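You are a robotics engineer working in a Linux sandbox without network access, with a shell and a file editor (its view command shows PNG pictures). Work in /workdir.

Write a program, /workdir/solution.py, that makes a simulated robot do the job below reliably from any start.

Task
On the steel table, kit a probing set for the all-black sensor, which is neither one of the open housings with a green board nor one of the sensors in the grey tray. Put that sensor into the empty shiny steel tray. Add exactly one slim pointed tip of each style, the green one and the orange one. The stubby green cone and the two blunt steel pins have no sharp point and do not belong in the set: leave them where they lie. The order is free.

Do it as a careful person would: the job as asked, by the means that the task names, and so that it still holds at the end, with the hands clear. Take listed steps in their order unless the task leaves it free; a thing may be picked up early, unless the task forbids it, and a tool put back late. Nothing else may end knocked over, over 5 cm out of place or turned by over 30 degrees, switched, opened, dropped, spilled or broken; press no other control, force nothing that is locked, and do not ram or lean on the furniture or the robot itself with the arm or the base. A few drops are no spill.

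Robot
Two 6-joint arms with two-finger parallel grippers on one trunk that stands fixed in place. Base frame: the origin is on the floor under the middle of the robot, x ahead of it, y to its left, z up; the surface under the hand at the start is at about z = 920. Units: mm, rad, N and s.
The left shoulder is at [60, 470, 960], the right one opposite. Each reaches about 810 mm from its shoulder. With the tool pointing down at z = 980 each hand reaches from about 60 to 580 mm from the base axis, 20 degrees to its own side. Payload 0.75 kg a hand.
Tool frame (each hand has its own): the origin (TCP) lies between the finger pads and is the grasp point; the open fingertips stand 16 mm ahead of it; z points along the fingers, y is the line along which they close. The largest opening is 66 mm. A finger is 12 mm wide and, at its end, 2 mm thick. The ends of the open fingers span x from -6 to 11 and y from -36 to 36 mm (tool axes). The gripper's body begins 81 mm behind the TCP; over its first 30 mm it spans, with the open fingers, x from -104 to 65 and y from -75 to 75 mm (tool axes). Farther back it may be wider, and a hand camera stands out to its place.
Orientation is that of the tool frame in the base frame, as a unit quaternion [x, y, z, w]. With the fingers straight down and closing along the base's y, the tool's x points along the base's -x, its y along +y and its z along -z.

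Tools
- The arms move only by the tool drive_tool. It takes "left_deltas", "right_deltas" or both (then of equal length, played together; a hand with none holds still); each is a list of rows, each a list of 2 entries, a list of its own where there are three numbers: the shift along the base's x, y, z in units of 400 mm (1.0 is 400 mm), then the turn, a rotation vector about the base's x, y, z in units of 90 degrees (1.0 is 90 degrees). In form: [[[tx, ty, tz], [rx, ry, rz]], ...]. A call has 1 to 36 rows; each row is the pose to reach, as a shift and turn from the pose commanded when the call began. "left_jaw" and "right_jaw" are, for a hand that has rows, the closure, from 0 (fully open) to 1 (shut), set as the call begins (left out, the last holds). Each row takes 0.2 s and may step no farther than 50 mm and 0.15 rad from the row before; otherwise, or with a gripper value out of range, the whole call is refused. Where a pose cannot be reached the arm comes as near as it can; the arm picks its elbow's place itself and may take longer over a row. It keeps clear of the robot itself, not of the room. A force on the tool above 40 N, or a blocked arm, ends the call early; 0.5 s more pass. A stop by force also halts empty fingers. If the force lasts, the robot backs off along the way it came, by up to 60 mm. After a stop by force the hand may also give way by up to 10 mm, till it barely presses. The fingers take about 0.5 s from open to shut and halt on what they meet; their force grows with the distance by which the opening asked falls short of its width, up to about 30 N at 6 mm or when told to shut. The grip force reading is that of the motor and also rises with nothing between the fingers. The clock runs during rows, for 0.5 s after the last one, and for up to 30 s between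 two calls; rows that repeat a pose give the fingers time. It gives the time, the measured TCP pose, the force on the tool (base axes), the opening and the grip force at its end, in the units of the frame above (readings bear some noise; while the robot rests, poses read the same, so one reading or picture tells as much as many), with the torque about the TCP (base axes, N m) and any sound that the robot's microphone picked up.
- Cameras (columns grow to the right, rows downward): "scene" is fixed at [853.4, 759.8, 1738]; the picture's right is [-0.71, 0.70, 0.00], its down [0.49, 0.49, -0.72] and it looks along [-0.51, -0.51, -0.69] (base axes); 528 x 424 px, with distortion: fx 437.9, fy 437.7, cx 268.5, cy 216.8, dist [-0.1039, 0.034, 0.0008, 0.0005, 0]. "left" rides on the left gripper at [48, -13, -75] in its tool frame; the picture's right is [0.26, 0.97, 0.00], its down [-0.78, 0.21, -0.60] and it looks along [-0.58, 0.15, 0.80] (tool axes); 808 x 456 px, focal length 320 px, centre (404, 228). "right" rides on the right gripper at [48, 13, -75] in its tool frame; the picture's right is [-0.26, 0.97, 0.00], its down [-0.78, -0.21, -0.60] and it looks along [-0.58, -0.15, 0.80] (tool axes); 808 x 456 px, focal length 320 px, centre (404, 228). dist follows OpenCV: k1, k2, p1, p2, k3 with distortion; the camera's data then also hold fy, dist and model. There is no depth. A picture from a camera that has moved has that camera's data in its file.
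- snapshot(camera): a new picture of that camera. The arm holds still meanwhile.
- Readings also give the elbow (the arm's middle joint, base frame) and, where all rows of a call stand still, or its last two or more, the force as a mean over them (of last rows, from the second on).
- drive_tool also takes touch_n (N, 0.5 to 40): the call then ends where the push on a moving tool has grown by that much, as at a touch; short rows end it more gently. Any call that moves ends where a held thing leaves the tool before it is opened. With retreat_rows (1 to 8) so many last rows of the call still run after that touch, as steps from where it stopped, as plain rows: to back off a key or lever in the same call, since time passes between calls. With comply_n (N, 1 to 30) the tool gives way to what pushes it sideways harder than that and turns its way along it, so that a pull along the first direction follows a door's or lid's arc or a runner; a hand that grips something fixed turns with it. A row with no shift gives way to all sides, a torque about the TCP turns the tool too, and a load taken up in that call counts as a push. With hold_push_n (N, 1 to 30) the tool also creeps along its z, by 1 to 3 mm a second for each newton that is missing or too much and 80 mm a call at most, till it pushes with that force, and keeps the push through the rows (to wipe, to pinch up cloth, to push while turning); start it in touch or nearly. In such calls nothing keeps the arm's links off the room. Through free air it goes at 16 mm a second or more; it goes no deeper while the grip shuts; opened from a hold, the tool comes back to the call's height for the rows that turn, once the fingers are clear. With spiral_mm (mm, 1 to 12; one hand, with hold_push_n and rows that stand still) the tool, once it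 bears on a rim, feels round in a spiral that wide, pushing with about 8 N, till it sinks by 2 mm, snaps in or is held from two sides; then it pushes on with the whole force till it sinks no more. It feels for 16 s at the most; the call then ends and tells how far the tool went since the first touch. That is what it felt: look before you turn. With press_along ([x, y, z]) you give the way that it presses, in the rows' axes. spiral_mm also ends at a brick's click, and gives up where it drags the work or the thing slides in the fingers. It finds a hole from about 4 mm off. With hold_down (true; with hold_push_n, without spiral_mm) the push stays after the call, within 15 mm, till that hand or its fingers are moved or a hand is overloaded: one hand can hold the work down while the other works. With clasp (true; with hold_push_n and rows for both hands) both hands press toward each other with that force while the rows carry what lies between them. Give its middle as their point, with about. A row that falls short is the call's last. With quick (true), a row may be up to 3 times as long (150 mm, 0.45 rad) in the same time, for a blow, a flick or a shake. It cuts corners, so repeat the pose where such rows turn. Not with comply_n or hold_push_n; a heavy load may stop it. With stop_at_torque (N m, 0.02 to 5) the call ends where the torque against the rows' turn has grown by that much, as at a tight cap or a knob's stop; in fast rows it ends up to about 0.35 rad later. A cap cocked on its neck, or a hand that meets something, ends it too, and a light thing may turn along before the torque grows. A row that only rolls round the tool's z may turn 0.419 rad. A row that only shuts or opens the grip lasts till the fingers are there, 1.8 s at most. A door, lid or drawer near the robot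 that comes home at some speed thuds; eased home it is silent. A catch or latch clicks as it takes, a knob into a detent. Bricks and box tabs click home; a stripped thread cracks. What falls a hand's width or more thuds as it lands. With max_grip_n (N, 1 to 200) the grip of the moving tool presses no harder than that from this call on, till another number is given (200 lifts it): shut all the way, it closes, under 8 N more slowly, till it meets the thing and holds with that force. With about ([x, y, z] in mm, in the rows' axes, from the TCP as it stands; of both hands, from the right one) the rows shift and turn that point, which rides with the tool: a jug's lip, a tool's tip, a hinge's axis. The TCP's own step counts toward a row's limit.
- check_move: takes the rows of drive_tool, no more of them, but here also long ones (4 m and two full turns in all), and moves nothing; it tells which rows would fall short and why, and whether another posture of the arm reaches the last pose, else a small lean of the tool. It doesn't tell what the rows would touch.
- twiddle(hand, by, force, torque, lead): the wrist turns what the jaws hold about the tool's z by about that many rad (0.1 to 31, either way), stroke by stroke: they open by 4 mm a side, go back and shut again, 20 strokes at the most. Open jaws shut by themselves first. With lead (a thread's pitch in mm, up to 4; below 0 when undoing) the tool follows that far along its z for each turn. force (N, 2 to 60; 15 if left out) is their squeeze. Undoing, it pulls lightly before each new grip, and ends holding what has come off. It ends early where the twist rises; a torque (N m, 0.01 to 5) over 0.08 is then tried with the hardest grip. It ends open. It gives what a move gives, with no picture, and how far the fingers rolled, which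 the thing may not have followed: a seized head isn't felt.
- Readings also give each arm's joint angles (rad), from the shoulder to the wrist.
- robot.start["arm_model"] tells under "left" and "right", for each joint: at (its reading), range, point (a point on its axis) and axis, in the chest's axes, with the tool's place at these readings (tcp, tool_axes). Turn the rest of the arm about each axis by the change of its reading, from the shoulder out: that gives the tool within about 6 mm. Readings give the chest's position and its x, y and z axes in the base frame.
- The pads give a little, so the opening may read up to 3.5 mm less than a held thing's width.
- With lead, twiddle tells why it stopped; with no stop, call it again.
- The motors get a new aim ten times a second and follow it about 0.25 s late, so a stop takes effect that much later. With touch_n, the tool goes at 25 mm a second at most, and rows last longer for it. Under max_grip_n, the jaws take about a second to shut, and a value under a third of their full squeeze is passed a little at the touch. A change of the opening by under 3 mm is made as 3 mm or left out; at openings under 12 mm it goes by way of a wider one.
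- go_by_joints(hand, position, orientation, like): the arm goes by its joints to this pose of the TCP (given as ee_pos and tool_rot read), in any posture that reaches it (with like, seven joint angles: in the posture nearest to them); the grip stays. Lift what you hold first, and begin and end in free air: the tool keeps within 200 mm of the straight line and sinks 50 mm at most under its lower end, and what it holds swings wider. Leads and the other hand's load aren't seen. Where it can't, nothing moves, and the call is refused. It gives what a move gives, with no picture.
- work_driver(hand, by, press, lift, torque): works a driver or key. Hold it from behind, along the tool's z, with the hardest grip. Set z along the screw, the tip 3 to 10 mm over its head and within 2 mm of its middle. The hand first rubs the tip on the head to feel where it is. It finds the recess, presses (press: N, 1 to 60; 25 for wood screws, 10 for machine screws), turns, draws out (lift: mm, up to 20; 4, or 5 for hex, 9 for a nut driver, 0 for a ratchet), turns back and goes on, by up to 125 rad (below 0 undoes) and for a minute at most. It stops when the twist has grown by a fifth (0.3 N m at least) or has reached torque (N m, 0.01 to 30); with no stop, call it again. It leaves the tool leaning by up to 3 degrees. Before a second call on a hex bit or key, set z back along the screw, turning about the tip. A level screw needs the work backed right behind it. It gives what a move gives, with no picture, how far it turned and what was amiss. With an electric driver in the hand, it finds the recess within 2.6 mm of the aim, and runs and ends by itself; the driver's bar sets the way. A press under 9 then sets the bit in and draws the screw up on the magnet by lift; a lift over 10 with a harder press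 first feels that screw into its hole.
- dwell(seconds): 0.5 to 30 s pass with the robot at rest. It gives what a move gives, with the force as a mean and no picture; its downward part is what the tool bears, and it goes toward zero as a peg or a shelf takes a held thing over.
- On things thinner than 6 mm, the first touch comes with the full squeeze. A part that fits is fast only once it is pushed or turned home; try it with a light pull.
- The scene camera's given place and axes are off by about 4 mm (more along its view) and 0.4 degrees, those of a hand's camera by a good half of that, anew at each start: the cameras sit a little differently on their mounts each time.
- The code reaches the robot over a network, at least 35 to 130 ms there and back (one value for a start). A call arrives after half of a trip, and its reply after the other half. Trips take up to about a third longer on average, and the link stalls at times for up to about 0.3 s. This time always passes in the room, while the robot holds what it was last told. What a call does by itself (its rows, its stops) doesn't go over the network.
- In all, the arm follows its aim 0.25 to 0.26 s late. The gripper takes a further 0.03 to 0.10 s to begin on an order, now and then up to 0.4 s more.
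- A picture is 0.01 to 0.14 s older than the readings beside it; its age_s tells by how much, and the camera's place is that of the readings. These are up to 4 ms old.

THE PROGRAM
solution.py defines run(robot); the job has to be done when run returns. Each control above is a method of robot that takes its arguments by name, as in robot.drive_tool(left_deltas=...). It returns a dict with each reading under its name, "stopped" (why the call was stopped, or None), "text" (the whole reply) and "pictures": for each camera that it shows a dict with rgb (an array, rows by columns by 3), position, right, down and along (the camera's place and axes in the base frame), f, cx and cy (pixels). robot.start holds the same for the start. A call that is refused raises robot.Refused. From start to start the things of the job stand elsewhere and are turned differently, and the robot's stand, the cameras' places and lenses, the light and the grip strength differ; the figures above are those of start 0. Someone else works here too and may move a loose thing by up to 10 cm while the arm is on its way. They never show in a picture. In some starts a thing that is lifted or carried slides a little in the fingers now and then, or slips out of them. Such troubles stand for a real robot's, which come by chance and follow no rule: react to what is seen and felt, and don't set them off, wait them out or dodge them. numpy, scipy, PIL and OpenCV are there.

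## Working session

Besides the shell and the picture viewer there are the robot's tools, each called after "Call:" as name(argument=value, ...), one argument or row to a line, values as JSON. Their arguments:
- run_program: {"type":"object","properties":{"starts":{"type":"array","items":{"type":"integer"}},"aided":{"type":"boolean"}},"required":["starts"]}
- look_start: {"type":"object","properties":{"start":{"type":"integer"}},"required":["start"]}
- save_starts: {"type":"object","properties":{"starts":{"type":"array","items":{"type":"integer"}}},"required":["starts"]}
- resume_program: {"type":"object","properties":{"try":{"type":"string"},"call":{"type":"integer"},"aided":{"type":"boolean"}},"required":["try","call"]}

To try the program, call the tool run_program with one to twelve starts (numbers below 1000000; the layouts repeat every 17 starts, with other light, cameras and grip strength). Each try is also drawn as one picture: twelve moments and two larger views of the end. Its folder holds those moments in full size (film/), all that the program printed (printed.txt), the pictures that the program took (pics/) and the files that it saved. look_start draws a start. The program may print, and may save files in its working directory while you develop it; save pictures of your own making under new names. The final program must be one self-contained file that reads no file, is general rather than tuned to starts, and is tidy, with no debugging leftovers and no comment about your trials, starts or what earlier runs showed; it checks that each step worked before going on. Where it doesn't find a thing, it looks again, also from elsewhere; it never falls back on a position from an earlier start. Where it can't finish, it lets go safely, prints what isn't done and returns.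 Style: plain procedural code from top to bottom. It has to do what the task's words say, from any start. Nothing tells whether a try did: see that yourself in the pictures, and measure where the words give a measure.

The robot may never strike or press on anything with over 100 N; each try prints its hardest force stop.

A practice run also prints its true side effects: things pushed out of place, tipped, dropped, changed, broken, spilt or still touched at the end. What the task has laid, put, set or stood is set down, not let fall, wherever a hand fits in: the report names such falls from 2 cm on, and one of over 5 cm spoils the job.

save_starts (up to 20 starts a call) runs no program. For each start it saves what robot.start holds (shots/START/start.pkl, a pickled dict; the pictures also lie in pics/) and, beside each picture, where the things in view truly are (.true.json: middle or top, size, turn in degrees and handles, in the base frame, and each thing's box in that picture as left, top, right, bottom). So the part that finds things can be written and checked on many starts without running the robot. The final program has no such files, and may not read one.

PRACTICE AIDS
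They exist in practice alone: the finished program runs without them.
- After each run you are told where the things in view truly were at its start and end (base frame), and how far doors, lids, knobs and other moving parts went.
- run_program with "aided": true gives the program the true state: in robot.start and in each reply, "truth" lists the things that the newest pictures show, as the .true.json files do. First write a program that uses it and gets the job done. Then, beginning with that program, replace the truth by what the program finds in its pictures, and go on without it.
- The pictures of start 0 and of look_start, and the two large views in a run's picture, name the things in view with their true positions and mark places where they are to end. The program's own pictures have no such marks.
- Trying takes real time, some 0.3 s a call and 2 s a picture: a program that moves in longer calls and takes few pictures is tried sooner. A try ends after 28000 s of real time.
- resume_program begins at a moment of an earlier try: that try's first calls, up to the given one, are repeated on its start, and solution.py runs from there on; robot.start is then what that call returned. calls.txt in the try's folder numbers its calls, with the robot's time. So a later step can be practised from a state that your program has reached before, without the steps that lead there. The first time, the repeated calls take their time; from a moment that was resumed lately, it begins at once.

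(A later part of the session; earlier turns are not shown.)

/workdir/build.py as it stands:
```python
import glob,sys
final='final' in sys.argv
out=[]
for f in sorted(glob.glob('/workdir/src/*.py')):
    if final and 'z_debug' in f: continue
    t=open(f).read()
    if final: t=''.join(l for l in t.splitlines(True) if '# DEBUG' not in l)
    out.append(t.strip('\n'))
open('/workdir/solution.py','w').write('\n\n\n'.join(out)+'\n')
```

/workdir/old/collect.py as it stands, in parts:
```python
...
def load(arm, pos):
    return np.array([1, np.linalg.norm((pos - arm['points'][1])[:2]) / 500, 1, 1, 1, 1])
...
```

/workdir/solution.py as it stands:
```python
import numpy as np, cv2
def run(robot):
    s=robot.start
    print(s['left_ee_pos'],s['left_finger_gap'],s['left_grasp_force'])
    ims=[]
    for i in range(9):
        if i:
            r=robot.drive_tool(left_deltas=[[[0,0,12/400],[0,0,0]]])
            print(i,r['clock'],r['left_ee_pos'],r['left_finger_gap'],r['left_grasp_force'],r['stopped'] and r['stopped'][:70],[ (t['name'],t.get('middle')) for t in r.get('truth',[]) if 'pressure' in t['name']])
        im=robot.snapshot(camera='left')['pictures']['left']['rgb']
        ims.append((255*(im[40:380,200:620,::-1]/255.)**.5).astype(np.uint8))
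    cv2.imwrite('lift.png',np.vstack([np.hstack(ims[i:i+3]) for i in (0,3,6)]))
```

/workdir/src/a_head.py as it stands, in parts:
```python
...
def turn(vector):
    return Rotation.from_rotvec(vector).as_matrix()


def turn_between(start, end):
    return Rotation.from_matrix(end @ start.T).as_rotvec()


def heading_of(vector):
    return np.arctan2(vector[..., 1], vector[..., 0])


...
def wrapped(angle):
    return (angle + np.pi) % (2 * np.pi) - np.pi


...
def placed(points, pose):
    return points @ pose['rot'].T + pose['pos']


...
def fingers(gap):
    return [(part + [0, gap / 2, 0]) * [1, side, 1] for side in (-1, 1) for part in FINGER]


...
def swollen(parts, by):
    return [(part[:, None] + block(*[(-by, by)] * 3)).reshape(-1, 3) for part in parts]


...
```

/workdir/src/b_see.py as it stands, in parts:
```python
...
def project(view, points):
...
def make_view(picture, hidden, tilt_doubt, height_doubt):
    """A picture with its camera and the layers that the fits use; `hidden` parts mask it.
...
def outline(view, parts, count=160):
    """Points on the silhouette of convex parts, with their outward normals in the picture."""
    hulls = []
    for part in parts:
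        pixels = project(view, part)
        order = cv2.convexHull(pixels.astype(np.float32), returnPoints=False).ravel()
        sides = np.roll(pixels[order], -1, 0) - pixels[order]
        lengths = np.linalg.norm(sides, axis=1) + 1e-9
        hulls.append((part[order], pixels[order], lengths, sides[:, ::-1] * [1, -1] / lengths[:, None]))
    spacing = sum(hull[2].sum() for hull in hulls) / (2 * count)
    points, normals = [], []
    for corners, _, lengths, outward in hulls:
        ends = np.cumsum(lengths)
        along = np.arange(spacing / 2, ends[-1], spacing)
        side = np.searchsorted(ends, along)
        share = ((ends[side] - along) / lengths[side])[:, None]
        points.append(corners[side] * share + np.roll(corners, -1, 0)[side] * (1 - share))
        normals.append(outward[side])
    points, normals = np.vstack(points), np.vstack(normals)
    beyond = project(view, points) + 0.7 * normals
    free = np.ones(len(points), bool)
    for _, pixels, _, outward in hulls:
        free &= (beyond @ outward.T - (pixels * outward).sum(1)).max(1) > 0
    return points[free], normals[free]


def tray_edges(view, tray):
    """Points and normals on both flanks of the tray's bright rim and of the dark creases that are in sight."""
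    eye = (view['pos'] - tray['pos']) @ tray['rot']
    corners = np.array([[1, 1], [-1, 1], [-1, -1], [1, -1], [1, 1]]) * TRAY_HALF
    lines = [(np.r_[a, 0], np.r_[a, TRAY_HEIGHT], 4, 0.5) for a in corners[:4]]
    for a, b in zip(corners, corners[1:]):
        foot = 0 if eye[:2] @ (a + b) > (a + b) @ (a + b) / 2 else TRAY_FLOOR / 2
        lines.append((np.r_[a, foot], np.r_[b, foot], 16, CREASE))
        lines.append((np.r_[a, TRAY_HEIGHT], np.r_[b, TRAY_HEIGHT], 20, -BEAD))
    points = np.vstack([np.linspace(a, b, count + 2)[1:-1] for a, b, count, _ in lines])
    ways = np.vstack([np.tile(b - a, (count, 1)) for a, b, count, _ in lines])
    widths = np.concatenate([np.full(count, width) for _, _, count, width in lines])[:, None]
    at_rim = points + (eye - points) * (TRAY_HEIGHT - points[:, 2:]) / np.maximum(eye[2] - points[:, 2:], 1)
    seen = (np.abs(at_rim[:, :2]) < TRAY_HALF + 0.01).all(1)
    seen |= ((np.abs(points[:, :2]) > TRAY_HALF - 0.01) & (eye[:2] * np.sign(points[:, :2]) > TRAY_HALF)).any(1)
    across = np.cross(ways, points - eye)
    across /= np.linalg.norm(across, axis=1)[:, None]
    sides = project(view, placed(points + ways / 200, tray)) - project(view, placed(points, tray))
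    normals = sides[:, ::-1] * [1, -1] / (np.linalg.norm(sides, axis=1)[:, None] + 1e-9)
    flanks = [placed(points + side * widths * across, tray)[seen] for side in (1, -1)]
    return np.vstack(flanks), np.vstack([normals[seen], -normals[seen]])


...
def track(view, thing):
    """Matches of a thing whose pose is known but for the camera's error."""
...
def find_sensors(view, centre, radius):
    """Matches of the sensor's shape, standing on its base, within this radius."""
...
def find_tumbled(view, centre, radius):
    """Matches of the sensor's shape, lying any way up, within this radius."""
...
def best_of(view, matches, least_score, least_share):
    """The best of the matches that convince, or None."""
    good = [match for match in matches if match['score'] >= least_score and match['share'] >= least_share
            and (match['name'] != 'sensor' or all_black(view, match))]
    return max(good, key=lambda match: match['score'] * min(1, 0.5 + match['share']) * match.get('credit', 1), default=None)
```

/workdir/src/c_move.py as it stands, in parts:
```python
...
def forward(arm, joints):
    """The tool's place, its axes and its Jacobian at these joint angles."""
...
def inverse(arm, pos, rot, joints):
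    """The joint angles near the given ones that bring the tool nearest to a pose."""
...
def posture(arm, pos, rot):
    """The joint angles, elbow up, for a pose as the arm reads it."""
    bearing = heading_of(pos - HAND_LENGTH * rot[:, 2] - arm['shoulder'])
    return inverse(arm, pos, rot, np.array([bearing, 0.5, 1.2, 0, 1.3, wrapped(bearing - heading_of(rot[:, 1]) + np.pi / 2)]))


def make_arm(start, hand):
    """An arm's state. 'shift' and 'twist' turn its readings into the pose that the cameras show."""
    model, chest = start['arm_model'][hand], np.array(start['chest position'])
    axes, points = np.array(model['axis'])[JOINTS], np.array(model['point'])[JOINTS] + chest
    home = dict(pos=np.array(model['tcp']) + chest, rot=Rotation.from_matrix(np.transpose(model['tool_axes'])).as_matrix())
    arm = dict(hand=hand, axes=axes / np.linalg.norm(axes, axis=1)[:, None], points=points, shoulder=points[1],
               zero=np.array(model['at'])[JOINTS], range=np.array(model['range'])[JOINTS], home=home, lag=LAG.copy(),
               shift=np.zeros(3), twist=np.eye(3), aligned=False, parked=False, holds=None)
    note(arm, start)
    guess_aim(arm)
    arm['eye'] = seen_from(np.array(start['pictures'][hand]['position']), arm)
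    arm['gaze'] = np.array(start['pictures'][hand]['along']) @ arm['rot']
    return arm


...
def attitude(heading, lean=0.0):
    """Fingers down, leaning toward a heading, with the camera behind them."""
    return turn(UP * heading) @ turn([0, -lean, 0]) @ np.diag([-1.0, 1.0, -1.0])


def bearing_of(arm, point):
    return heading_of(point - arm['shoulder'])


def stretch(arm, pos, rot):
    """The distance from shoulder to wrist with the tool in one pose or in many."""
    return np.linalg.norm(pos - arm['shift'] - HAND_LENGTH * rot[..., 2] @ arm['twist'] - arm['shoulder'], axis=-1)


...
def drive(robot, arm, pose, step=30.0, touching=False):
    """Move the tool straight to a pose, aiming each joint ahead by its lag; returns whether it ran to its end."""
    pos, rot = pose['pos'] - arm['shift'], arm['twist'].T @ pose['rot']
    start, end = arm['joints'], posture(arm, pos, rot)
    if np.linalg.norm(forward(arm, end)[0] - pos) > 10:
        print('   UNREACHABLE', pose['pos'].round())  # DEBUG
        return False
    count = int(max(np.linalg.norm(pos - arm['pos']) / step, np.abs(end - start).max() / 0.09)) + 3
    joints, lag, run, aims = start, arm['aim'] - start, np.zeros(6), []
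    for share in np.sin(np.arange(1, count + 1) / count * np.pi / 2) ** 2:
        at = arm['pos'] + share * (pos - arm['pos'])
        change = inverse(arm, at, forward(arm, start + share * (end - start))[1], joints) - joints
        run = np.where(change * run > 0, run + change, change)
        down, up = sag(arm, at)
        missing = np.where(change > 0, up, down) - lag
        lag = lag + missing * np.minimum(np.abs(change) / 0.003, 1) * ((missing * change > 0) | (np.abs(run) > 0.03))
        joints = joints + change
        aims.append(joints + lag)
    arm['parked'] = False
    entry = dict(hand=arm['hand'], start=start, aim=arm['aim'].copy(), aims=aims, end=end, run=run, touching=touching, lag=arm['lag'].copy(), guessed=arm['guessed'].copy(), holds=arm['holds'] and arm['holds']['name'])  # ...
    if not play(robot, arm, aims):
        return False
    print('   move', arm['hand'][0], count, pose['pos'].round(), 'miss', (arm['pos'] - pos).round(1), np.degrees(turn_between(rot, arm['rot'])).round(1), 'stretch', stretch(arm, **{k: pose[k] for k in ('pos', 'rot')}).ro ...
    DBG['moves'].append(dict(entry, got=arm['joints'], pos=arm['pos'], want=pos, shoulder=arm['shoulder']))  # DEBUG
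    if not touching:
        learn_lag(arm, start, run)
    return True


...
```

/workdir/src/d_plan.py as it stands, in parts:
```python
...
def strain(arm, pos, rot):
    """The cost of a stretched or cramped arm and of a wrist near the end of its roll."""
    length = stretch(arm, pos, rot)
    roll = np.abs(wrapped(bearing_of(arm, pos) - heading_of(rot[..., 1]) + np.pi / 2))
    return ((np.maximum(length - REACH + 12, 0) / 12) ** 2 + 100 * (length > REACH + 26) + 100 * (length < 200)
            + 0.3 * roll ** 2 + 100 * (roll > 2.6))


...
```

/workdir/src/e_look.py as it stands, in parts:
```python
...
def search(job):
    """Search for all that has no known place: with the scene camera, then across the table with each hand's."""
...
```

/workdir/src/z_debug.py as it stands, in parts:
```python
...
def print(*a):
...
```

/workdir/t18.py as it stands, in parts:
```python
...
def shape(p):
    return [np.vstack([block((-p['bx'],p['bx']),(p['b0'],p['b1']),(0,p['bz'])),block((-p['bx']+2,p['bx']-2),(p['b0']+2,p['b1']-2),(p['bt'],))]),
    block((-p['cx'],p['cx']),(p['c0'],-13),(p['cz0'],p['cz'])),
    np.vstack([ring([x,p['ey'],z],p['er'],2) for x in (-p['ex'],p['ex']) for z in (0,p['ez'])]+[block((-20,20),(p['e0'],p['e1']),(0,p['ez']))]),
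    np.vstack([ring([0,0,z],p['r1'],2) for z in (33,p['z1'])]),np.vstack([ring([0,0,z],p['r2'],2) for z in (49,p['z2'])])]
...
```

View /workdir/runs/014_start33/lift.png

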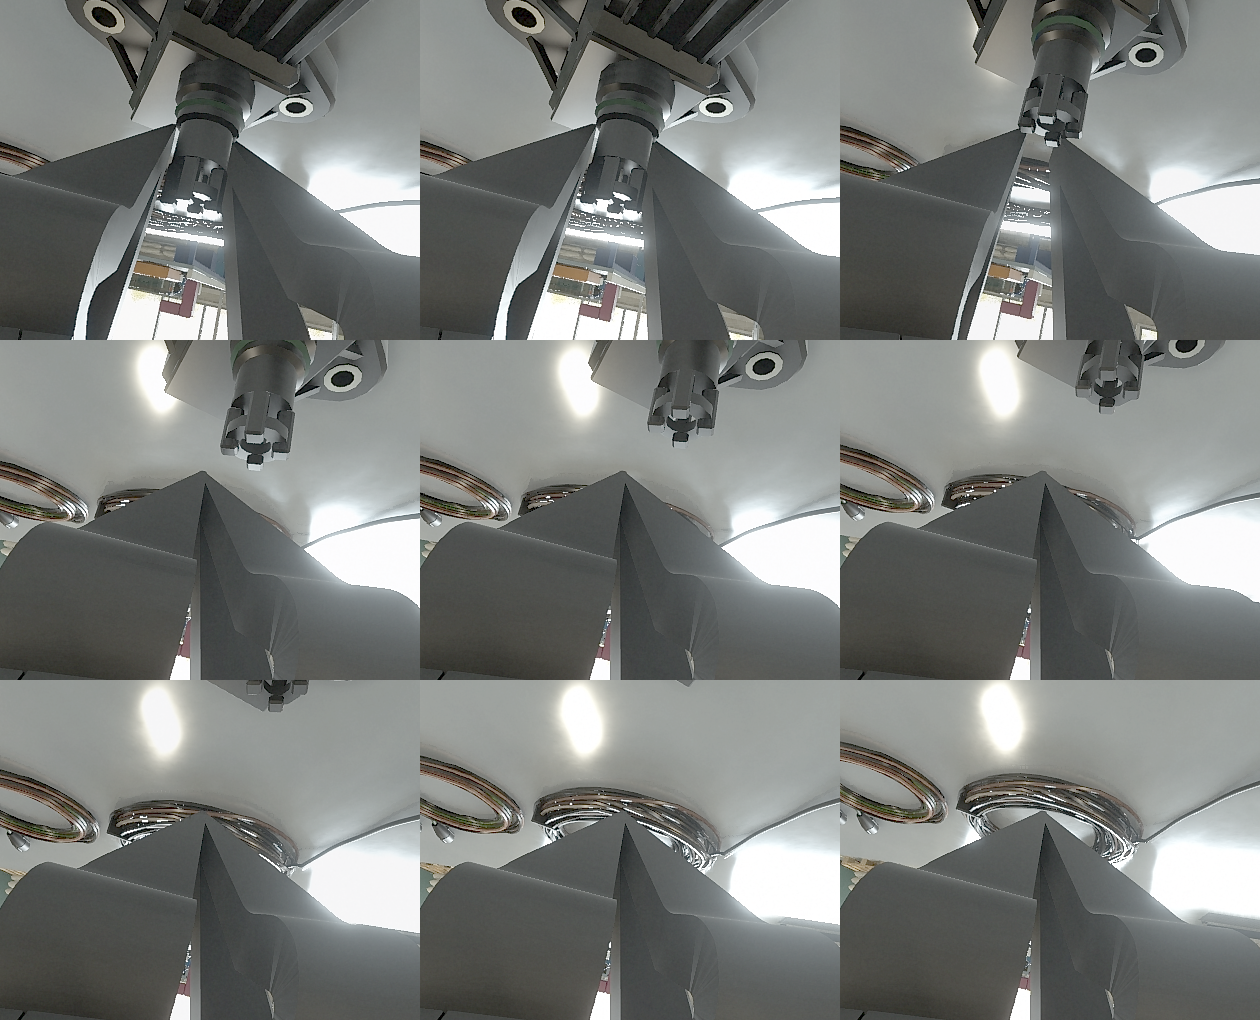

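```bash
cd /workdir && python build.py && python - <<'E'
import cv2,numpy as np
L=[('1000',19),('1002',20),('1003',13),('1006',13),('1007',8),('1000',9)]
ims=[]
for s,n in L:
    im=cv2.imread(f'runs/012_start{s}/look{n:02d}.jpg');o=np.zeros((456,808,3),np.uint8);o[:im.shape[0],:im.shape[1]]=im
    cv2.putText(o,s,(8,50),0,.7,(0,255,255),2);ims.append(o)
g=np.vstack([np.hstack(ims[i:i+2]) for i in range(0,6,2)])
cv2.imwrite('z.png',g)
E
for s in 1000 1001 1002 1003 1004 1005 1006 1007; do echo $s; sed -n '/TEST drop/,$p' runs/012_start$s/log.txt | grep "look.*sensor" | awk '{$3="";print}' | cut -c1-100; done
```

```text
1000
look 11  left sensor: NONE 0.22/0.85/1.69 0.20/0.85/1.69 0.18/0.85/1.69
look 12  left sensor: [391.1 56.4 961.9] yaw 134 tilt 117.3 score 0.68 share 0.92 moved [79.2 22.4 4
look 14  left sensor: [398.1 42.7 947.3] yaw 141 tilt 113.1 score 0.69 share 1.00 moved [ 7. -13.7 -
look 15  left sensor: [398.1 28.2 969.5] yaw -107 tilt 123.5 score 0.59 share 0.68 moved [-2.3 -4.2 
look 16  left sensor: [392.5 21.4 974.1] yaw 125 tilt 127.6 score 0.62 share 0.73 moved [-5.6 -6.9 3
look 17  left sensor: [388.7 35.3 978. ] yaw 118 tilt 129.3 score 0.57 share 0.66 moved [-3.8 13.9 8
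look 18  left sensor: NONE 0.32/0.42/1.20 0.31/0.44/1.20 0.23/0.59/1.20
look 19  left sensor: [328.8 177.2 961.7] yaw 96 tilt 56.0 score 0.57 share 0.62 moved [-60. 141. -8
look 20  left sensor: NONE 0.13/0.63/1.46 0.11/0.72/1.46 0.10/0.72/1.46
look 21  left sensor: NONE 0.11/0.90/1.46 0.11/0.89/1.46 0.10/0.91/1.46
look 22  left sensor: NONE 0.12/0.55/1.46 0.08/0.69/1.46 0.07/0.69/1.46
look 23  left sensor: [422.4 -19.7 967.3] yaw 124 tilt 125.2 score 0.63 share 1.00 moved [ 93.6 -196
look 25  right sensor: [404.2 14.2 967.2] yaw 132 tilt 125.1 score 0.83 share 0.69 moved [-18.2 33.9
look 26  right sensor: [412. 14.7 968.9] yaw 127 tilt 119.8 score 0.72 share 0.82 moved [7.8 0.7 1. 
look 27  right sensor: [409.3 16.3 971.2] yaw 128 tilt 119.5 score 0.77 share 0.70 moved [-2.7 1.6 2
look 28  right sensor: [408.5 15.4 970.1] yaw 128 tilt 120.7 score 0.78 share 0.82 moved [-0.9 -0.9 
look 31  right sensor: NONE 0.29/0.86/1.73 0.27/0.90/1.73 0.27/0.90/1.73
look 32  right sensor: NONE 0.28/1.00/1.73 0.28/1.00/1.73 0.28/1.00/1.73
look 33  right sensor: [429.4 -82.1 972.9] yaw -180 tilt 129.1 score 0.63 share 0.99 moved [-3.8 33.
look 34  right sensor: [425.4 -79.5 982.1] yaw -179 tilt 125.9 score 0.58 share 0.88 moved [-4. 2.6 
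1001
look 7  left sensor: [443.5 190.9 916.8] yaw 166 tilt 1.6 score 0.63 share 0.71 moved [85. 44.4 -3.2
look 9  left sensor: [442.4 196.3 915.8] yaw 167 tilt 0.5 score 0.61 share 1.00 moved [-2.5 0.7 -4.2
look 10  left sensor: [442.6 195.3 920.2] yaw 167 tilt 0.8 score 0.61 share 0.88 moved [-0.8 0. 0.2]
look 11  left sensor: [434.8 196.4 925.4] yaw 166 tilt 1.5 score 0.62 share 0.48 moved [-6.5 2.1 5.4
look 12  left sensor: [435. 197.9 920.2] yaw 166 tilt 0.4 score 0.63 share 0.54 moved [-0.2 -0.1 0.2
look 17  left sensor: [494.2 58.1 922.4] yaw 172 tilt 0.6 score 0.63 share 1.00 moved [ 4.5 -1.5 -1.
look 18  left sensor: [492.3 58.2 924.4] yaw 172 tilt 0.5 score 0.61 share 1.00 moved [-0.2 -0.1 0.4
1002
look 11  left sensor: NONE 0.12/0.93/1.75 0.11/0.93/1.75 0.10/0.94/1.75
look 12  left sensor: NONE 0.17/0.56/1.75 0.13/0.82/1.75 0.12/0.80/1.75
look 13  left sensor: NONE 0.50/0.14/1.75 0.20/0.39/1.75 0.19/0.39/1.75
look 14  wide sensor: [405.9 198.5 972.3] yaw 173 tilt 129.1 score 0.74 share 1.00
look 16  left sensor: [409.7 203.1 975. ] yaw 175 tilt 128.7 score 0.75 share 1.00 moved [3.8 4.6 2.
look 17  left sensor: [404.7 204.6 976.9] yaw 173 tilt 128.7 score 0.78 share 0.82 moved [-6.7 2.4 3
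look 18  left sensor: NONE 0.23/0.42/1.28 0.22/0.41/1.28 0.22/0.42/1.28
look 19  left sensor: NONE 0.21/0.75/1.28 0.21/0.75/1.28 0.21/0.75/1.28
look 20  left sensor: [468.7 281.7 964. ] yaw -54 tilt 122.0 score 0.57 share 1.00 moved [63.4 77.4 
look 21  left sensor: [459.6 273.3 972.5] yaw -67 tilt 124.7 score 0.48 share 0.71 moved [-9.2 -8.3 
look 22  left sensor: NONE 0.51/0.45/1.08 0.51/0.37/1.08 0.46/0.49/1.08
look 25  left sensor: [414.5 -8. 973.2] yaw 158 tilt 129.9 score 0.59 share 0.96 moved [ 4.2 -12.5 4
look 26  right sensor: NONE 0.33/1.00/0.99 0.30/1.00/0.99 0.27/1.00/0.99
look 27  right sensor: NONE 0.37/0.52/0.99 0.33/1.00/0.99 0.33/1.00/0.99
look 28  right sensor: [395.2 -7.7 970.1] yaw 82 tilt 119.4 score 0.59 share 0.92 moved [-19.3 0.3 -
1003
look 8  left sensor: NONE 0.20/0.91/1.28 0.18/0.89/1.28 0.13/0.89/1.28
look 9  left sensor: NONE 0.17/0.79/1.28 0.17/0.79/1.28 0.17/0.79/1.28
look 10  left sensor: NONE 0.27/0.49/1.28 0.26/0.50/1.28 0.23/0.47/1.28
look 11  wide sensor: [392.7 24.8 920.1] yaw -91 tilt 0.0 score 0.76 share 1.00
look 13  left sensor: [434.2 54.5 989.9] yaw 87 tilt 167.5 score 0.60 share 0.75 moved [41.5 29.8 65
look 14  left sensor: [437.2 52.7 998.1] yaw 88 tilt 167.9 score 0.61 share 0.85 moved [ 3. -1.9 1.7
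look 15  left sensor: [436.2 52.2 995.2] yaw 87 tilt 167.4 score 0.54 share 0.71 moved [-0.7 0.7 -1.
look 18  left sensor: [313.1 -0. 925.4] yaw -154 tilt 0.8 score 0.74 share 0.76 moved [ -6.3 -1.6 -7
look 19  left sensor: [312.3 1. 921.9] yaw -154 tilt 0.3 score 0.76 share 1.00 moved [ 0.7 -0.5 -2.1
1004
look 9  left sensor: NONE 0.11/0.92/1.61 0.11/0.78/1.61 0.10/0.77/1.61
look 10  left sensor: NONE 0.14/0.68/1.61 0.14/0.69/1.61 0.13/0.63/1.61
look 11  left sensor: NONE 0.24/0.31/1.61 0.23/0.30/1.61 0.20/0.31/1.61
look 12  wide sensor: [609.3 162.4 920. ] yaw -170 tilt 0.0 score 0.73 share 1.00
look 14  left sensor: [609.8 171.6 918.5] yaw -169 tilt 4.5 score 0.73 share 1.00 moved [ 0.5 9.2 -1
look 15  left sensor: [608.1 150.5 923.2] yaw -170 tilt 1.2 score 0.73 share 0.91 moved [-0.4 -7.6 3
look 16  left sensor: [604.7 147.4 925.5] yaw -169 tilt 1.3 score 0.72 share 0.52 moved [-1.8 -1.4 5
look 17  left sensor: [603.9 146.5 920.2] yaw -168 tilt 0.5 score 0.71 share 0.53 moved [ 0.6 -0.4 0
look 20  left sensor: [336.5 4.5 918.5] yaw 163 tilt 1.8 score 0.72 share 1.00 moved [ 5.6 5.7 -5.5]
look 21  left sensor: [340.5 0.5 923.9] yaw 163 tilt 0.3 score 0.74 share 1.00 moved [ 0.8 0.1 -0.1]
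1005
look 7  left sensor: [440.6 117.9 914. ] yaw -62 tilt 0.7 score 0.69 share 0.78 moved [75.7 49.9 -6.
look 9  left sensor: [444.8 111.3 921.4] yaw -65 tilt 0.7 score 0.70 share 1.00 moved [ 2. -7.3 1.4]
look 10  left sensor: [512.2 154.4 922. ] yaw -63 tilt 0.3 score 0.68 share 0.71 moved [65.4 42.9 2.
look 11  left sensor: [511.3 154.2 921.9] yaw -62 tilt 0.5 score 0.72 share 0.98 moved [-0.8 -0.9 1.
look 12  left sensor: [510.2 158. 920.2] yaw -64 tilt 1.2 score 0.68 share 0.50 moved [-1.4 2.7 0.2]
look 13  left sensor: [510.1 157.6 920. ] yaw -63 tilt 0.6 score 0.68 share 0.53 moved [ 1.3 -0.2 -0
look 16  left sensor: [459. -31.3 922.5] yaw -78 tilt 0.9 score 0.64 share 1.00 moved [-6.8 -3.4 -1.
look 17  right sensor: [453.8 -19.7 922.4] yaw -79 tilt 2.2 score 0.69 share 1.00 moved [-7. 9.8 -1.
1006
look 8  left sensor: NONE 0.17/0.84/1.36 0.11/1.00/1.36 0.11/1.00/1.36
look 9  left sensor: NONE 0.19/1.00/1.36 0.19/1.00/1.36 0.19/1.00/1.36
look 10  left sensor: NONE 0.20/0.55/1.36 0.20/0.66/1.36 0.18/0.41/1.36
look 11  wide sensor: [392. 99.6 960.8] yaw -145 tilt 90.1 score 0.68 share 1.00
look 13  left sensor: [316.6 33.2 976.6] yaw 7 tilt 120.7 score 0.58 share 0.67 moved [-75.4 -66.4 1
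look 14  left sensor: NONE 0.27/0.83/0.73 0.26/0.69/0.73 0.26/0.73/0.73
look 15  left sensor: [394.7 99.1 952. ] yaw -150 tilt 92.8 score 0.68 share 0.86 moved [ 78.1 65.9 
look 16  left sensor: [394.8 99.7 966.8] yaw -147 tilt 93.1 score 0.64 share 0.77 moved [0.1 0.6 6. 
look 17  left sensor: [392.3 95.9 956. ] yaw -147 tilt 91.6 score 0.74 share 0.42 moved [-1.1 -3.2 -
look 18  left sensor: [391. 89.3 960.5] yaw -152 tilt 92.3 score 0.72 share 0.41 moved [-1.3 -6.5 -0
look 19  left sensor: [380.7 122. 917.1] yaw -92 tilt 0.8 score 0.77 share 0.77 moved [-12.1 33.2 -4
look 21  left sensor: [384.6 127.1 913.1] yaw -93 tilt 0.3 score 0.77 share 1.00 moved [ 5.1 3.1 -6.
look 22  left sensor: [387.7 130.6 927.5] yaw -90 tilt 2.3 score 0.75 share 0.95 moved [2.7 4.4 7.5]
look 23  left sensor: [379.5 133.3 920.3] yaw -89 tilt 0.8 score 0.71 share 0.47 moved [-4.1 0.9 0.3
look 24  left sensor: [379.2 133.6 919.8] yaw -89 tilt 0.3 score 0.72 share 0.50 moved [ 0.6 -0. -0.
look 27  left sensor: [335.5 -45.7 919.5] yaw -103 tilt 0.4 score 0.72 share 1.00 moved [-5.6 -0.7 -
look 28  right sensor: [337.9 -31.8 923.2] yaw -105 tilt 2.1 score 0.73 share 1.00 moved [ 1.4 13.6 
1007
look 8  left sensor: [293.1 131.8 975.7] yaw -109 tilt 126.2 score 0.61 share 0.68 moved [ 22.2 -74.
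look 10  left sensor: NONE 0.10/0.65/0.79 0.10/0.68/0.79 0.09/0.88/0.79
look 11  left sensor: NONE 0.09/0.80/0.79 0.09/0.78/0.79 0.09/0.79/0.79
look 12  left sensor: NONE 0.25/0.78/0.79 0.25/0.79/0.79 0.24/0.80/0.79
look 13  wide sensor: [486.8 206.9 920. ] yaw -145 tilt 0.0 score 0.57 share 1.00
look 14  left sensor: [490.7 210.2 919.4] yaw -143 tilt 0.2 score 0.75 share 1.00 moved [ 4. 3.4 -0.
look 15  left sensor: [489. 204.5 924.9] yaw -145 tilt 0.6 score 0.70 share 0.91 moved [-1.9 -6.4 4.
look 16  left sensor: [486.4 204.1 922.8] yaw -145 tilt 0.2 score 0.73 share 0.49 moved [-3.3 0.6 2.
look 17  left sensor: [486.3 203.5 920. ] yaw -145 tilt 0.1 score 0.70 share 0.50 moved [ 0.1 -0.4 0
look 20  left sensor: [430.1 79.9 919.7] yaw -157 tilt 0.7 score 0.78 share 1.00 moved [ 7.5 9.6 -4.
look 21  left sensor: [431.4 77.4 923.2] yaw -157 tilt 0.3 score 0.79 share 1.00 moved [ 0.4 -0.8 -0
```

View /workdir/z.png

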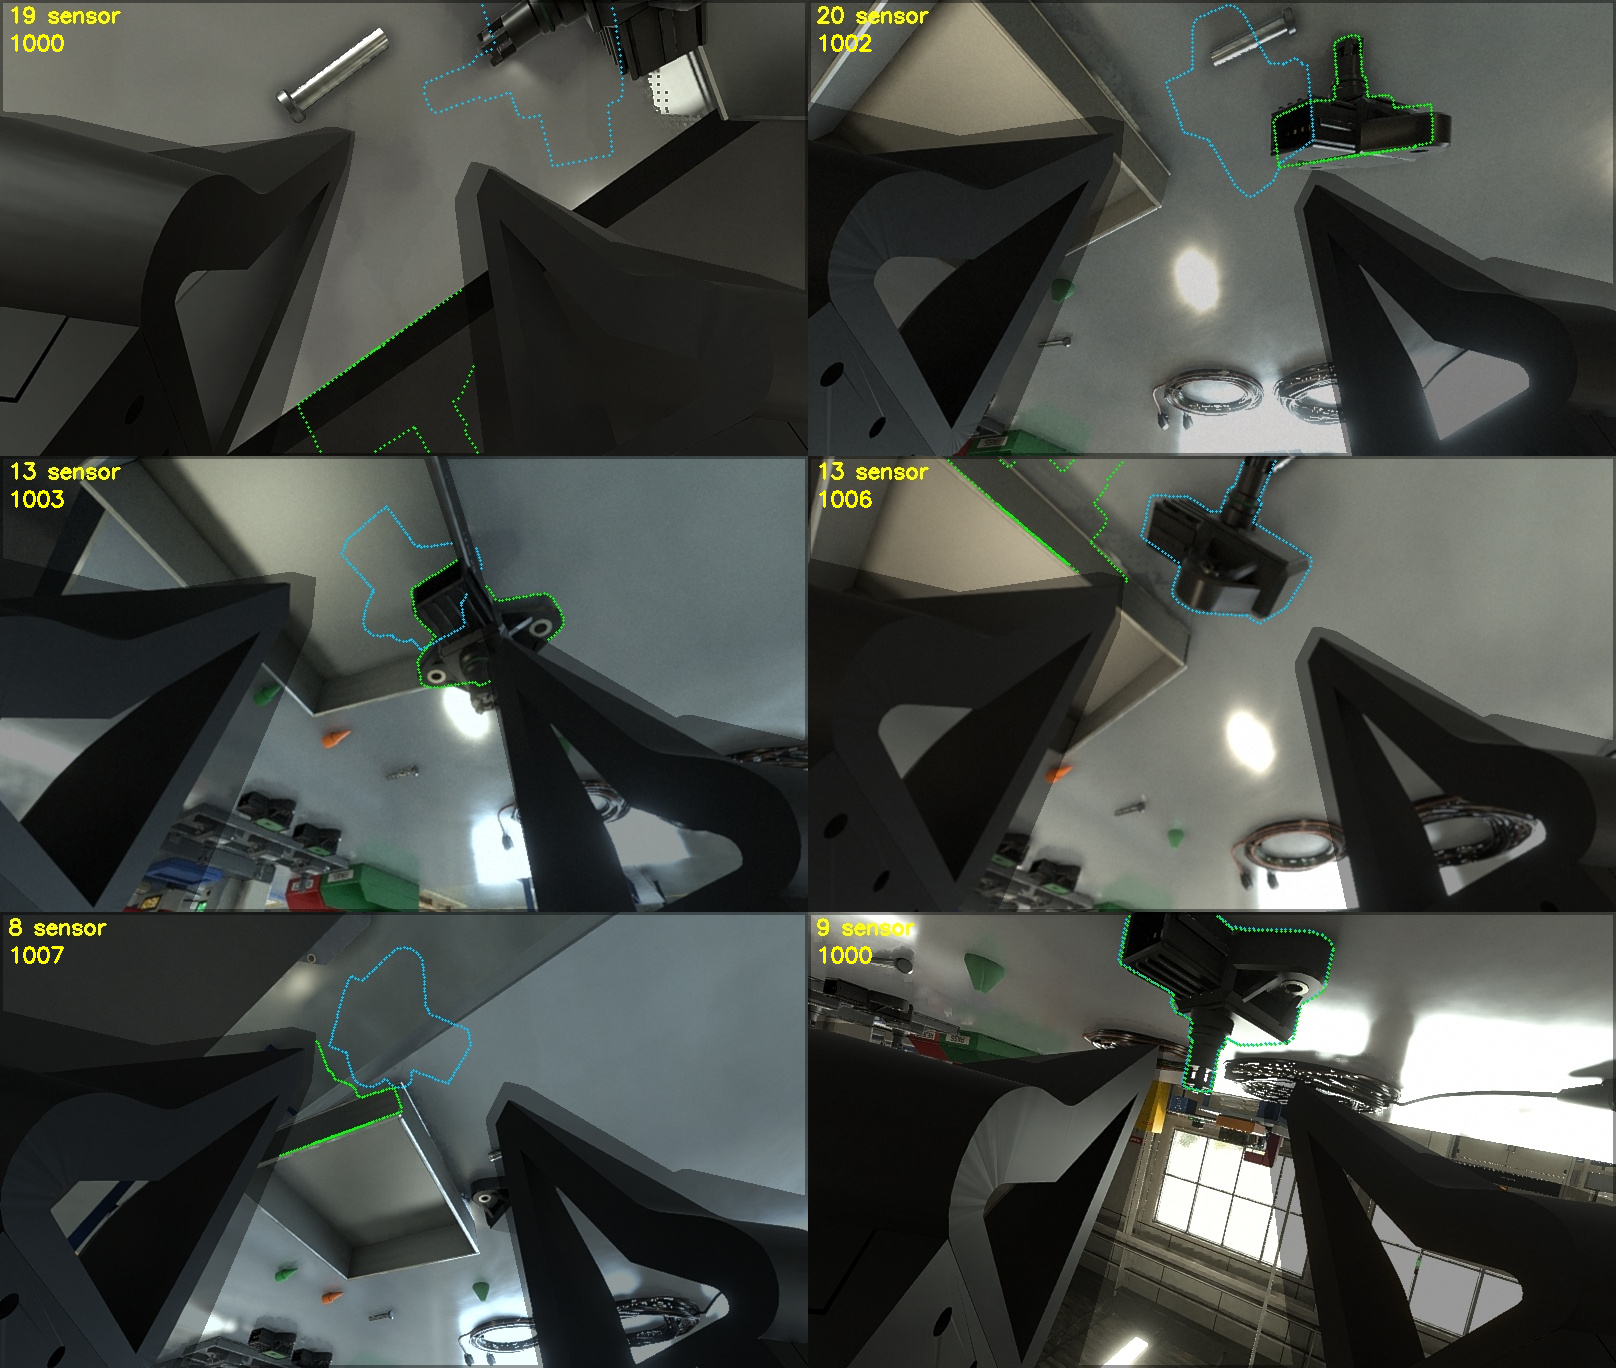

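```bash
cd /workdir && python - <<'E'
import re
p='src/b_see.py';t=open(p).read()
old=t[t.index("    points, normals = np.vstack(points), np.vstack(normals)\n    beyond"):t.index("def tray_edges")]
new='''    points, normals = np.vstack(points), np.vstack(normals)
    beyond = project(view, points) + 0.7 * normals
    free = ~np.tril(squareform(pdist(beyond)) < 0.55 * spacing, -1).any(1)
    for _, pixels, _, outward in hulls:
        free &= (beyond @ outward.T - (pixels * outward).sum(1)).max(1) > 0
    return points[free], normals[free]


'''
open('/tmp/new_outline.txt','w').write(new)
E
grep -n "UNREACH\|miss.*-134\|TEST" -B3 -A3 runs/012_start1006/log.txt | cut -c1-170 | head -60; grep -l UNREACH runs/01[23]*/log.txt; python - <<'E'
import pickle,numpy as np
s=pickle.load(open('/workdir/shots/0/start.pkl','rb')) if __import__('os').path.exists('/workdir/shots/0/start.pkl') else None
print(np.array(s['arm_model']['left']['range']).round(2))
E
```

```text
24-  gripped sensor 17.6 [3.6 0.4 9.1]
25-   move l 7 [ 601.  287. 1069.] miss [-1.3  0.   0.5] [ 0.2 -0.  -0.2] stretch 538.0 gap 17.6
26-   move l 13 [ 375.   48. 1069.] miss [0.4 1.1 0.4] [-0.2  0.2  0.4] stretch 475.0 gap 17.6
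27:TEST drop sensor offset 4 [385.  42. 920.]
28-   move l 4 [ 376.   48. 1096.] miss [-1.2  1.2  0.9] [ 0.   0.1 -0. ] stretch 489.0 gap 59.4
29-   move l 7 [ 265.   69. 1071.] miss [-0.8  2.7  1. ] [ 0.1 -0.   0. ] stretch 405.0 gap 0.0
30-SLIPPED sensor [ 264.   72. 1072.]
--
34-  look 8 t=47 left sensor: NONE 0.17/0.84/1.36 0.11/1.00/1.36 0.11/1.00/1.36
35-   move l 12 [ 204.   77. 1125.] miss [0.1 0.8 0.8] [-0.3  0.1  0.2] stretch 535.0 gap 66.0
36-  look 9 t=61 left sensor: NONE 0.19/1.00/1.36 0.19/1.00/1.36 0.19/1.00/1.36
37:   move l 27 [ 272.  130. 1125.] miss [-1.5  3.1 -2.3] [  -3.8  -22.2 -134.2] stretch 525.0 gap 66.0
38-  look 10 t=79 left sensor: NONE 0.20/0.55/1.36 0.20/0.66/1.36 0.18/0.41/1.36
39-=== kit sensor 2
40-   move l 37 [ 330.  470. 1110.] miss [1.5 2.4 1.3] [0.3 0.  0.3] stretch 447.0 gap 66.0
[[-3.05  3.05]
 [-1.82  1.22]
 [ 0.    0.  ]
 [ 0.03  3.11]
 [-3.05  3.05]
 [-1.83  2.2 ]
 [-3.05  3.05]]
```

```bash
cd /workdir && python - <<'E'
import pickle,numpy as np
np.set_printoptions(suppress=True,precision=2,linewidth=190)
M=pickle.load(open('runs/012_start1006/moves.pkl','rb'))
for i,m in enumerate(M):
    if len(m['aims'])==27:
        print('prev got',M[i-1]['got'],'start',m['start'],'end',m['end'],'got',m['got'])
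        print(np.array(m['aims'])[::3]); print(np.array(m['aims'])[-1])
        print('next', M[i+1]['start'],M[i+1]['end'],M[i+1]['got'])
E
sed -n 30,45p runs/012_start1006/calls.txt
```

```text
prev got [ 1.23  0.14  1.18 -0.05  1.69  0.81] start [ 1.23  0.14  1.18 -0.05  1.69  0.81] end [0.94 0.1  1.23 0.13 1.7  3.05] got [0.94 0.09 1.25 0.13 1.69 3.05]
[[ 1.23  0.14  1.15 -0.05  1.69  0.82]
 [ 1.22  0.11  1.17 -0.04  1.69  0.93]
 [ 1.19  0.09  1.19 -0.02  1.7   1.17]
 [ 1.14  0.09  1.2   0.01  1.7   1.49]
 [ 1.1   0.08  1.2   0.04  1.7   1.87]
 [ 1.05  0.08  1.21  0.07  1.71  2.26]
 [ 1.    0.07  1.22  0.09  1.71  2.61]
 [ 0.96  0.07  1.22  0.12  1.71  2.87]
 [ 0.94  0.07  1.22  0.13  1.71  3.03]]
[0.94 0.07 1.22 0.13 1.71 3.06]
next [0.94 0.09 1.25 0.13 1.69 3.05] [-0.06 -0.27  1.68  0.08  1.73 -0.06] [-0.06 -0.26  1.67  0.07  1.73 -0.06]
30 79.3 s snapshot
31 97.4 s drive_tool
32 101.6 s drive_tool
33 101.6 s snapshot
34 135.8 s drive_tool
35 135.9 s snapshot
36 138.2 s drive_tool
37 138.3 s snapshot
38 155.7 s drive_tool
39 157.3 s drive_tool
40 158.8 s drive_tool
41 158.9 s snapshot
42 168.6 s drive_tool
43 170.4 s drive_tool
44 173.2 s drive_tool
45 173.2 s snapshot
```

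```bash
cd /workdir && cat > t26.py <<'E'
import solution as S,pickle,numpy as np,time
np.set_printoptions(suppress=True,precision=2,linewidth=190)
s=pickle.load(open('shots/0/start.pkl','rb'))
rng=np.random.default_rng(0)
for h in ('left','right'):
    arm=S.make_arm(s,h);print(h,arm['axes'].round(1).tolist())
    bad=n=0;t=time.time()
    for i in range(1500):
        pos=np.array([rng.uniform(200,780),rng.uniform(-200,500)*(1 if h=='left' else -1),rng.uniform(925,1130)])
        b=S.bearing_of(arm,pos)
        rot=S.attitude(b+rng.uniform(-1.6,1.6),rng.uniform(0,1.1))@S.turn(S.UP*rng.uniform(-1.2,1.2))
        if S.strain(arm,pos,rot)>10: continue
        n+=1
        j=S.posture(arm,pos,rot);p,r,_=S.forward(arm,j)
        if np.linalg.norm(p-pos)>3 or np.linalg.norm(S.turn_between(r,rot))>.05 or abs(j[3])>1.7:
            bad+=1
            if bad<6: print(pos.round(),j,np.linalg.norm(p-pos).round(),np.linalg.norm(S.turn_between(r,rot)).round(2),S.stretch(arm,pos,rot).round())
    print(h,bad,n,time.time()-t)
E
python t26.py
python - <<'E'
p='/workdir/src/c_move.py';t=open(p).read()
old=t[t.index("    return inverse(arm, pos, rot, np.array([bearing"):t.index("def make_arm")]
new='''    roll, mirror = wrapped(bearing - heading_of(rot[:, 1]) + np.pi / 2), np.sign(arm['axes'][0, 2])
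    return inverse(arm, pos, rot, np.array([mirror * bearing, 0.5, 1.2, 0, 1.3, mirror * roll]))


'''
open(p,'w').write(t.replace(old,new))
E
python build.py; echo fixed; python t26.py
```

```text
left [[0.0, 0.0, -1.0], [-0.7, 0.8, 0.0], [-0.7, 0.8, 0.0], [-0.7, -0.6, -0.2], [-0.7, 0.8, 0.0], [0.0, 0.0, 1.0]]
[ 552.  311. 1036.] [ 0.62  0.58  1.06 -0.89  1.63 -3.05] 0.0 0.34 551.0
[374.  96. 931.] [0.6  0.45 1.55 0.8  1.2  3.05] 0.0 1.07 473.0
[ 316.  459. 1000.] [-0.47 -0.29  2.24  0.69  1.4   3.05] 0.0 0.24 315.0
[ 286.  481. 1107.] [ 0.41 -0.54  2.01 -0.53  1.62 -3.05] 0.0 1.14 375.0
[ 333.  287. 1068.] [ 0.03 -0.23  2.15  1.1   1.38  3.05] 0.0 0.95 340.0
left 188 772 1.953681230545044
right [[0.0, 0.0, 1.0], [-0.9, 0.5, 0.0], [-0.9, 0.5, 0.0], [0.5, 0.8, 0.3], [-0.9, 0.5, 0.0], [-0.0, -0.0, -1.0]]
[ 288. -143.  926.] [ 1.02 -0.09  2.44 -2.15  0.13  1.86] 0.0 0.0 264.0
[ 297. -231. 1010.] [ 1.29  0.13  1.94 -0.94  1.63  3.05] 0.0 0.11 390.0
[ 343. -262.  961.] [ 0.92 -0.27  2.61 -1.9   0.55  3.05] 0.0 0.0 214.0
[ 428. -365.  951.] [ 0.6   0.26  1.76 -0.66  1.43  3.05] 0.0 0.1 431.0
[ 627. -297.  935.] [ 0.4   0.44  1.77 -1.96  0.34  1.05] 0.0 0.0 428.0
right 8 798 0.7432293891906738
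fixed
left [[0.0, 0.0, -1.0], [-0.7, 0.8, 0.0], [-0.7, 0.8, 0.0], [-0.7, -0.6, -0.2], [-0.7, 0.8, 0.0], [0.0, 0.0, 1.0]]
[362. 163. 950.] [ 1.18  0.16  2.13 -1.37  0.95  3.05] 0.0 0.13 345.0
[234. 261. 970.] [ 1.53 -0.01  2.3  -0.97  1.51  3.05] 0.0 0.4 300.0
[495. 386. 931.] [ 0.59  0.35  1.91 -1.21  1.18  3.05] 0.0 0.08 397.0
[587. 140. 936.] [ 0.61  0.5   1.65 -2.07  0.2   3.05] 0.0 0.01 452.0
[ 228.  406. 1001.] [-0.42 -0.23  2.37  0.71  1.78 -3.05] 0.0 0.06 282.0
left 7 772 0.6891536712646484
right [[0.0, 0.0, 1.0], [-0.9, 0.5, 0.0], [-0.9, 0.5, 0.0], [0.5, 0.8, 0.3], [-0.9, 0.5, 0.0], [-0.0, -0.0, -1.0]]
[ 288. -143.  926.] [ 1.02 -0.09  2.44 -2.15  0.13  1.86] 0.0 0.0 264.0
[ 297. -231. 1010.] [ 1.29  0.13  1.94 -0.94  1.63  3.05] 0.0 0.11 390.0
[ 343. -262.  961.] [ 0.92 -0.27  2.61 -1.9   0.55  3.05] 0.0 0.0 214.0
[ 428. -365.  951.] [ 0.6   0.26  1.76 -0.66  1.43  3.05] 0.0 0.1 431.0
[ 627. -297.  935.] [ 0.4   0.44  1.77 -1.96  0.34  1.05] 0.0 0.0 428.0
right 8 798 0.6766610145568848
```

```bash
cd /workdir && cat > t27.py <<'E'
# re-score saved sensor looks: tracked / upright / tumbled
import sys,glob,pickle,numpy as np,os
os.environ['OMP_NUM_THREADS']='1'
import cv2; cv2.setNumThreads(1)
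import solution as S
from multiprocessing import Pool
def load(f):
    d=pickle.load(open(f,'rb'));k=d['view'];rgb=cv2.imdecode(d['png'],1)
    pic=dict(rgb=rgb,position=k['pos'],right=k['axes'][0],down=k['axes'][1],along=k['axes'][2],f=k['focal'][0],fy=k['focal'][1],cx=k['centre'][0]+.5,cy=k['centre'][1]+.5,dist=k['dist'])
    clear=np.unpackbits(d['clear'])[:rgb.shape[0]*rgb.shape[1]].reshape(rgb.shape[:2])
    v=S.make_view(pic,[],k['tilt_doubt'],k['height_doubt'])
    hidden=[S.placed(p,d['tool']) for p in S.swollen(S.fingers(d['gap']),2)] if d['tool'] else []
    v=S.make_view(pic,hidden,k['tilt_doubt'],k['height_doubt']);v['clear']=clear.astype(np.float32)
    return v,d
def show(v,ms,share):
    m=S.best_of(v,ms,0.2,share)
    return '   -                  ' if m is None else f"{m['score']:.2f}/{m['share']:.2f} t{np.degrees(np.arccos(m['rot'][2,2])):3.0f} d{m['darker']:.1f} "
def one(f):
    v,d=load(f);k=d['known']
    if k is None or k['name']!='sensor': return None
    fo=d['found']
    out=f"{f[5:-4]} was "+(f"{fo['score']:.2f}" if fo else '  - ')+' track '+show(v,S.track(v,k),.35)+' up '+show(v,S.find_sensors(v,k['pos'],130),.6)
    if 'tumb' in sys.argv: out+=' tumb '+show(v,S.find_tumbled(v,k['pos'],130),.6)
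    return out
if __name__=='__main__':
    fs=sorted(f for g in sys.argv[1:] if g!='tumb' for f in glob.glob(g))
    for o in Pool(os.cpu_count()).imap(one,fs):
        if o: print(o,flush=True)
E
nproc; python t27.py 'runs/013_*/look*.pkl' > /tmp/before.txt
python - <<'E'
p='/workdir/src/b_see.py';t=open(p).read()
old=t[t.index("    beyond = project(view, points) + 0.7 * normals"):t.index("def tray_edges")]
new='''    beyond = project(view, points) + 0.7 * normals
    free = np.flatnonzero(np.all([(beyond @ outward.T - (pixels * outward).sum(1)).max(1) > 0 for _, pixels, _, outward in hulls], 0))
    free = free[np.sort(np.unique(np.round(beyond[free] / spacing) @ [1, 1j], return_index=True)[1])]
    return points[free], normals[free]


'''
t=t.replace(old,new).replace('"""Points on the silhouette of convex parts, with their outward normals in the picture."""','"""Evenly spread points on the silhouette of convex parts, with their outward normals in the picture."""')
open(p,'w').write(t)
p='/workdir/src/c_move.py';t=open(p).read()
t=t.replace("""    if np.linalg.norm(forward(arm, end)[0] - pos) > 10:
""","""    reached, facing, _ = forward(arm, end)
    if np.linalg.norm(reached - pos) > 10 or np.linalg.norm(turn_between(facing, rot)) > 0.1:
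""")
open(p,'w').write(t)
E
python build.py; python t27.py 'runs/013_*/look*.pkl' > /tmp/after.txt
python - <<'E'
import re,numpy as np
def rd(f): return [(l.split()[0],float(re.search(r'track +([\d.]+)',l).group(1)) if re.search(r'track +([\d.]+)',l) else 0) for l in open(f)]
a,b=rd('/tmp/before.txt'),rd('/tmp/after.txt')
d=np.array([[x[1],y[1]] for x,y in zip(a,b)]);ok=d[:,0]>.5
print(len(d),d[ok].mean(0),d[ok].min(0),np.sort(d[ok,1]-d[ok,0])[[0,1,2,-3,-2,-1]])
E
```

```text
2
79 [0.67376623 0.67727273] [0.57 0.59] [-0.01 -0.01 -0.01  0.02  0.03  0.03]
```

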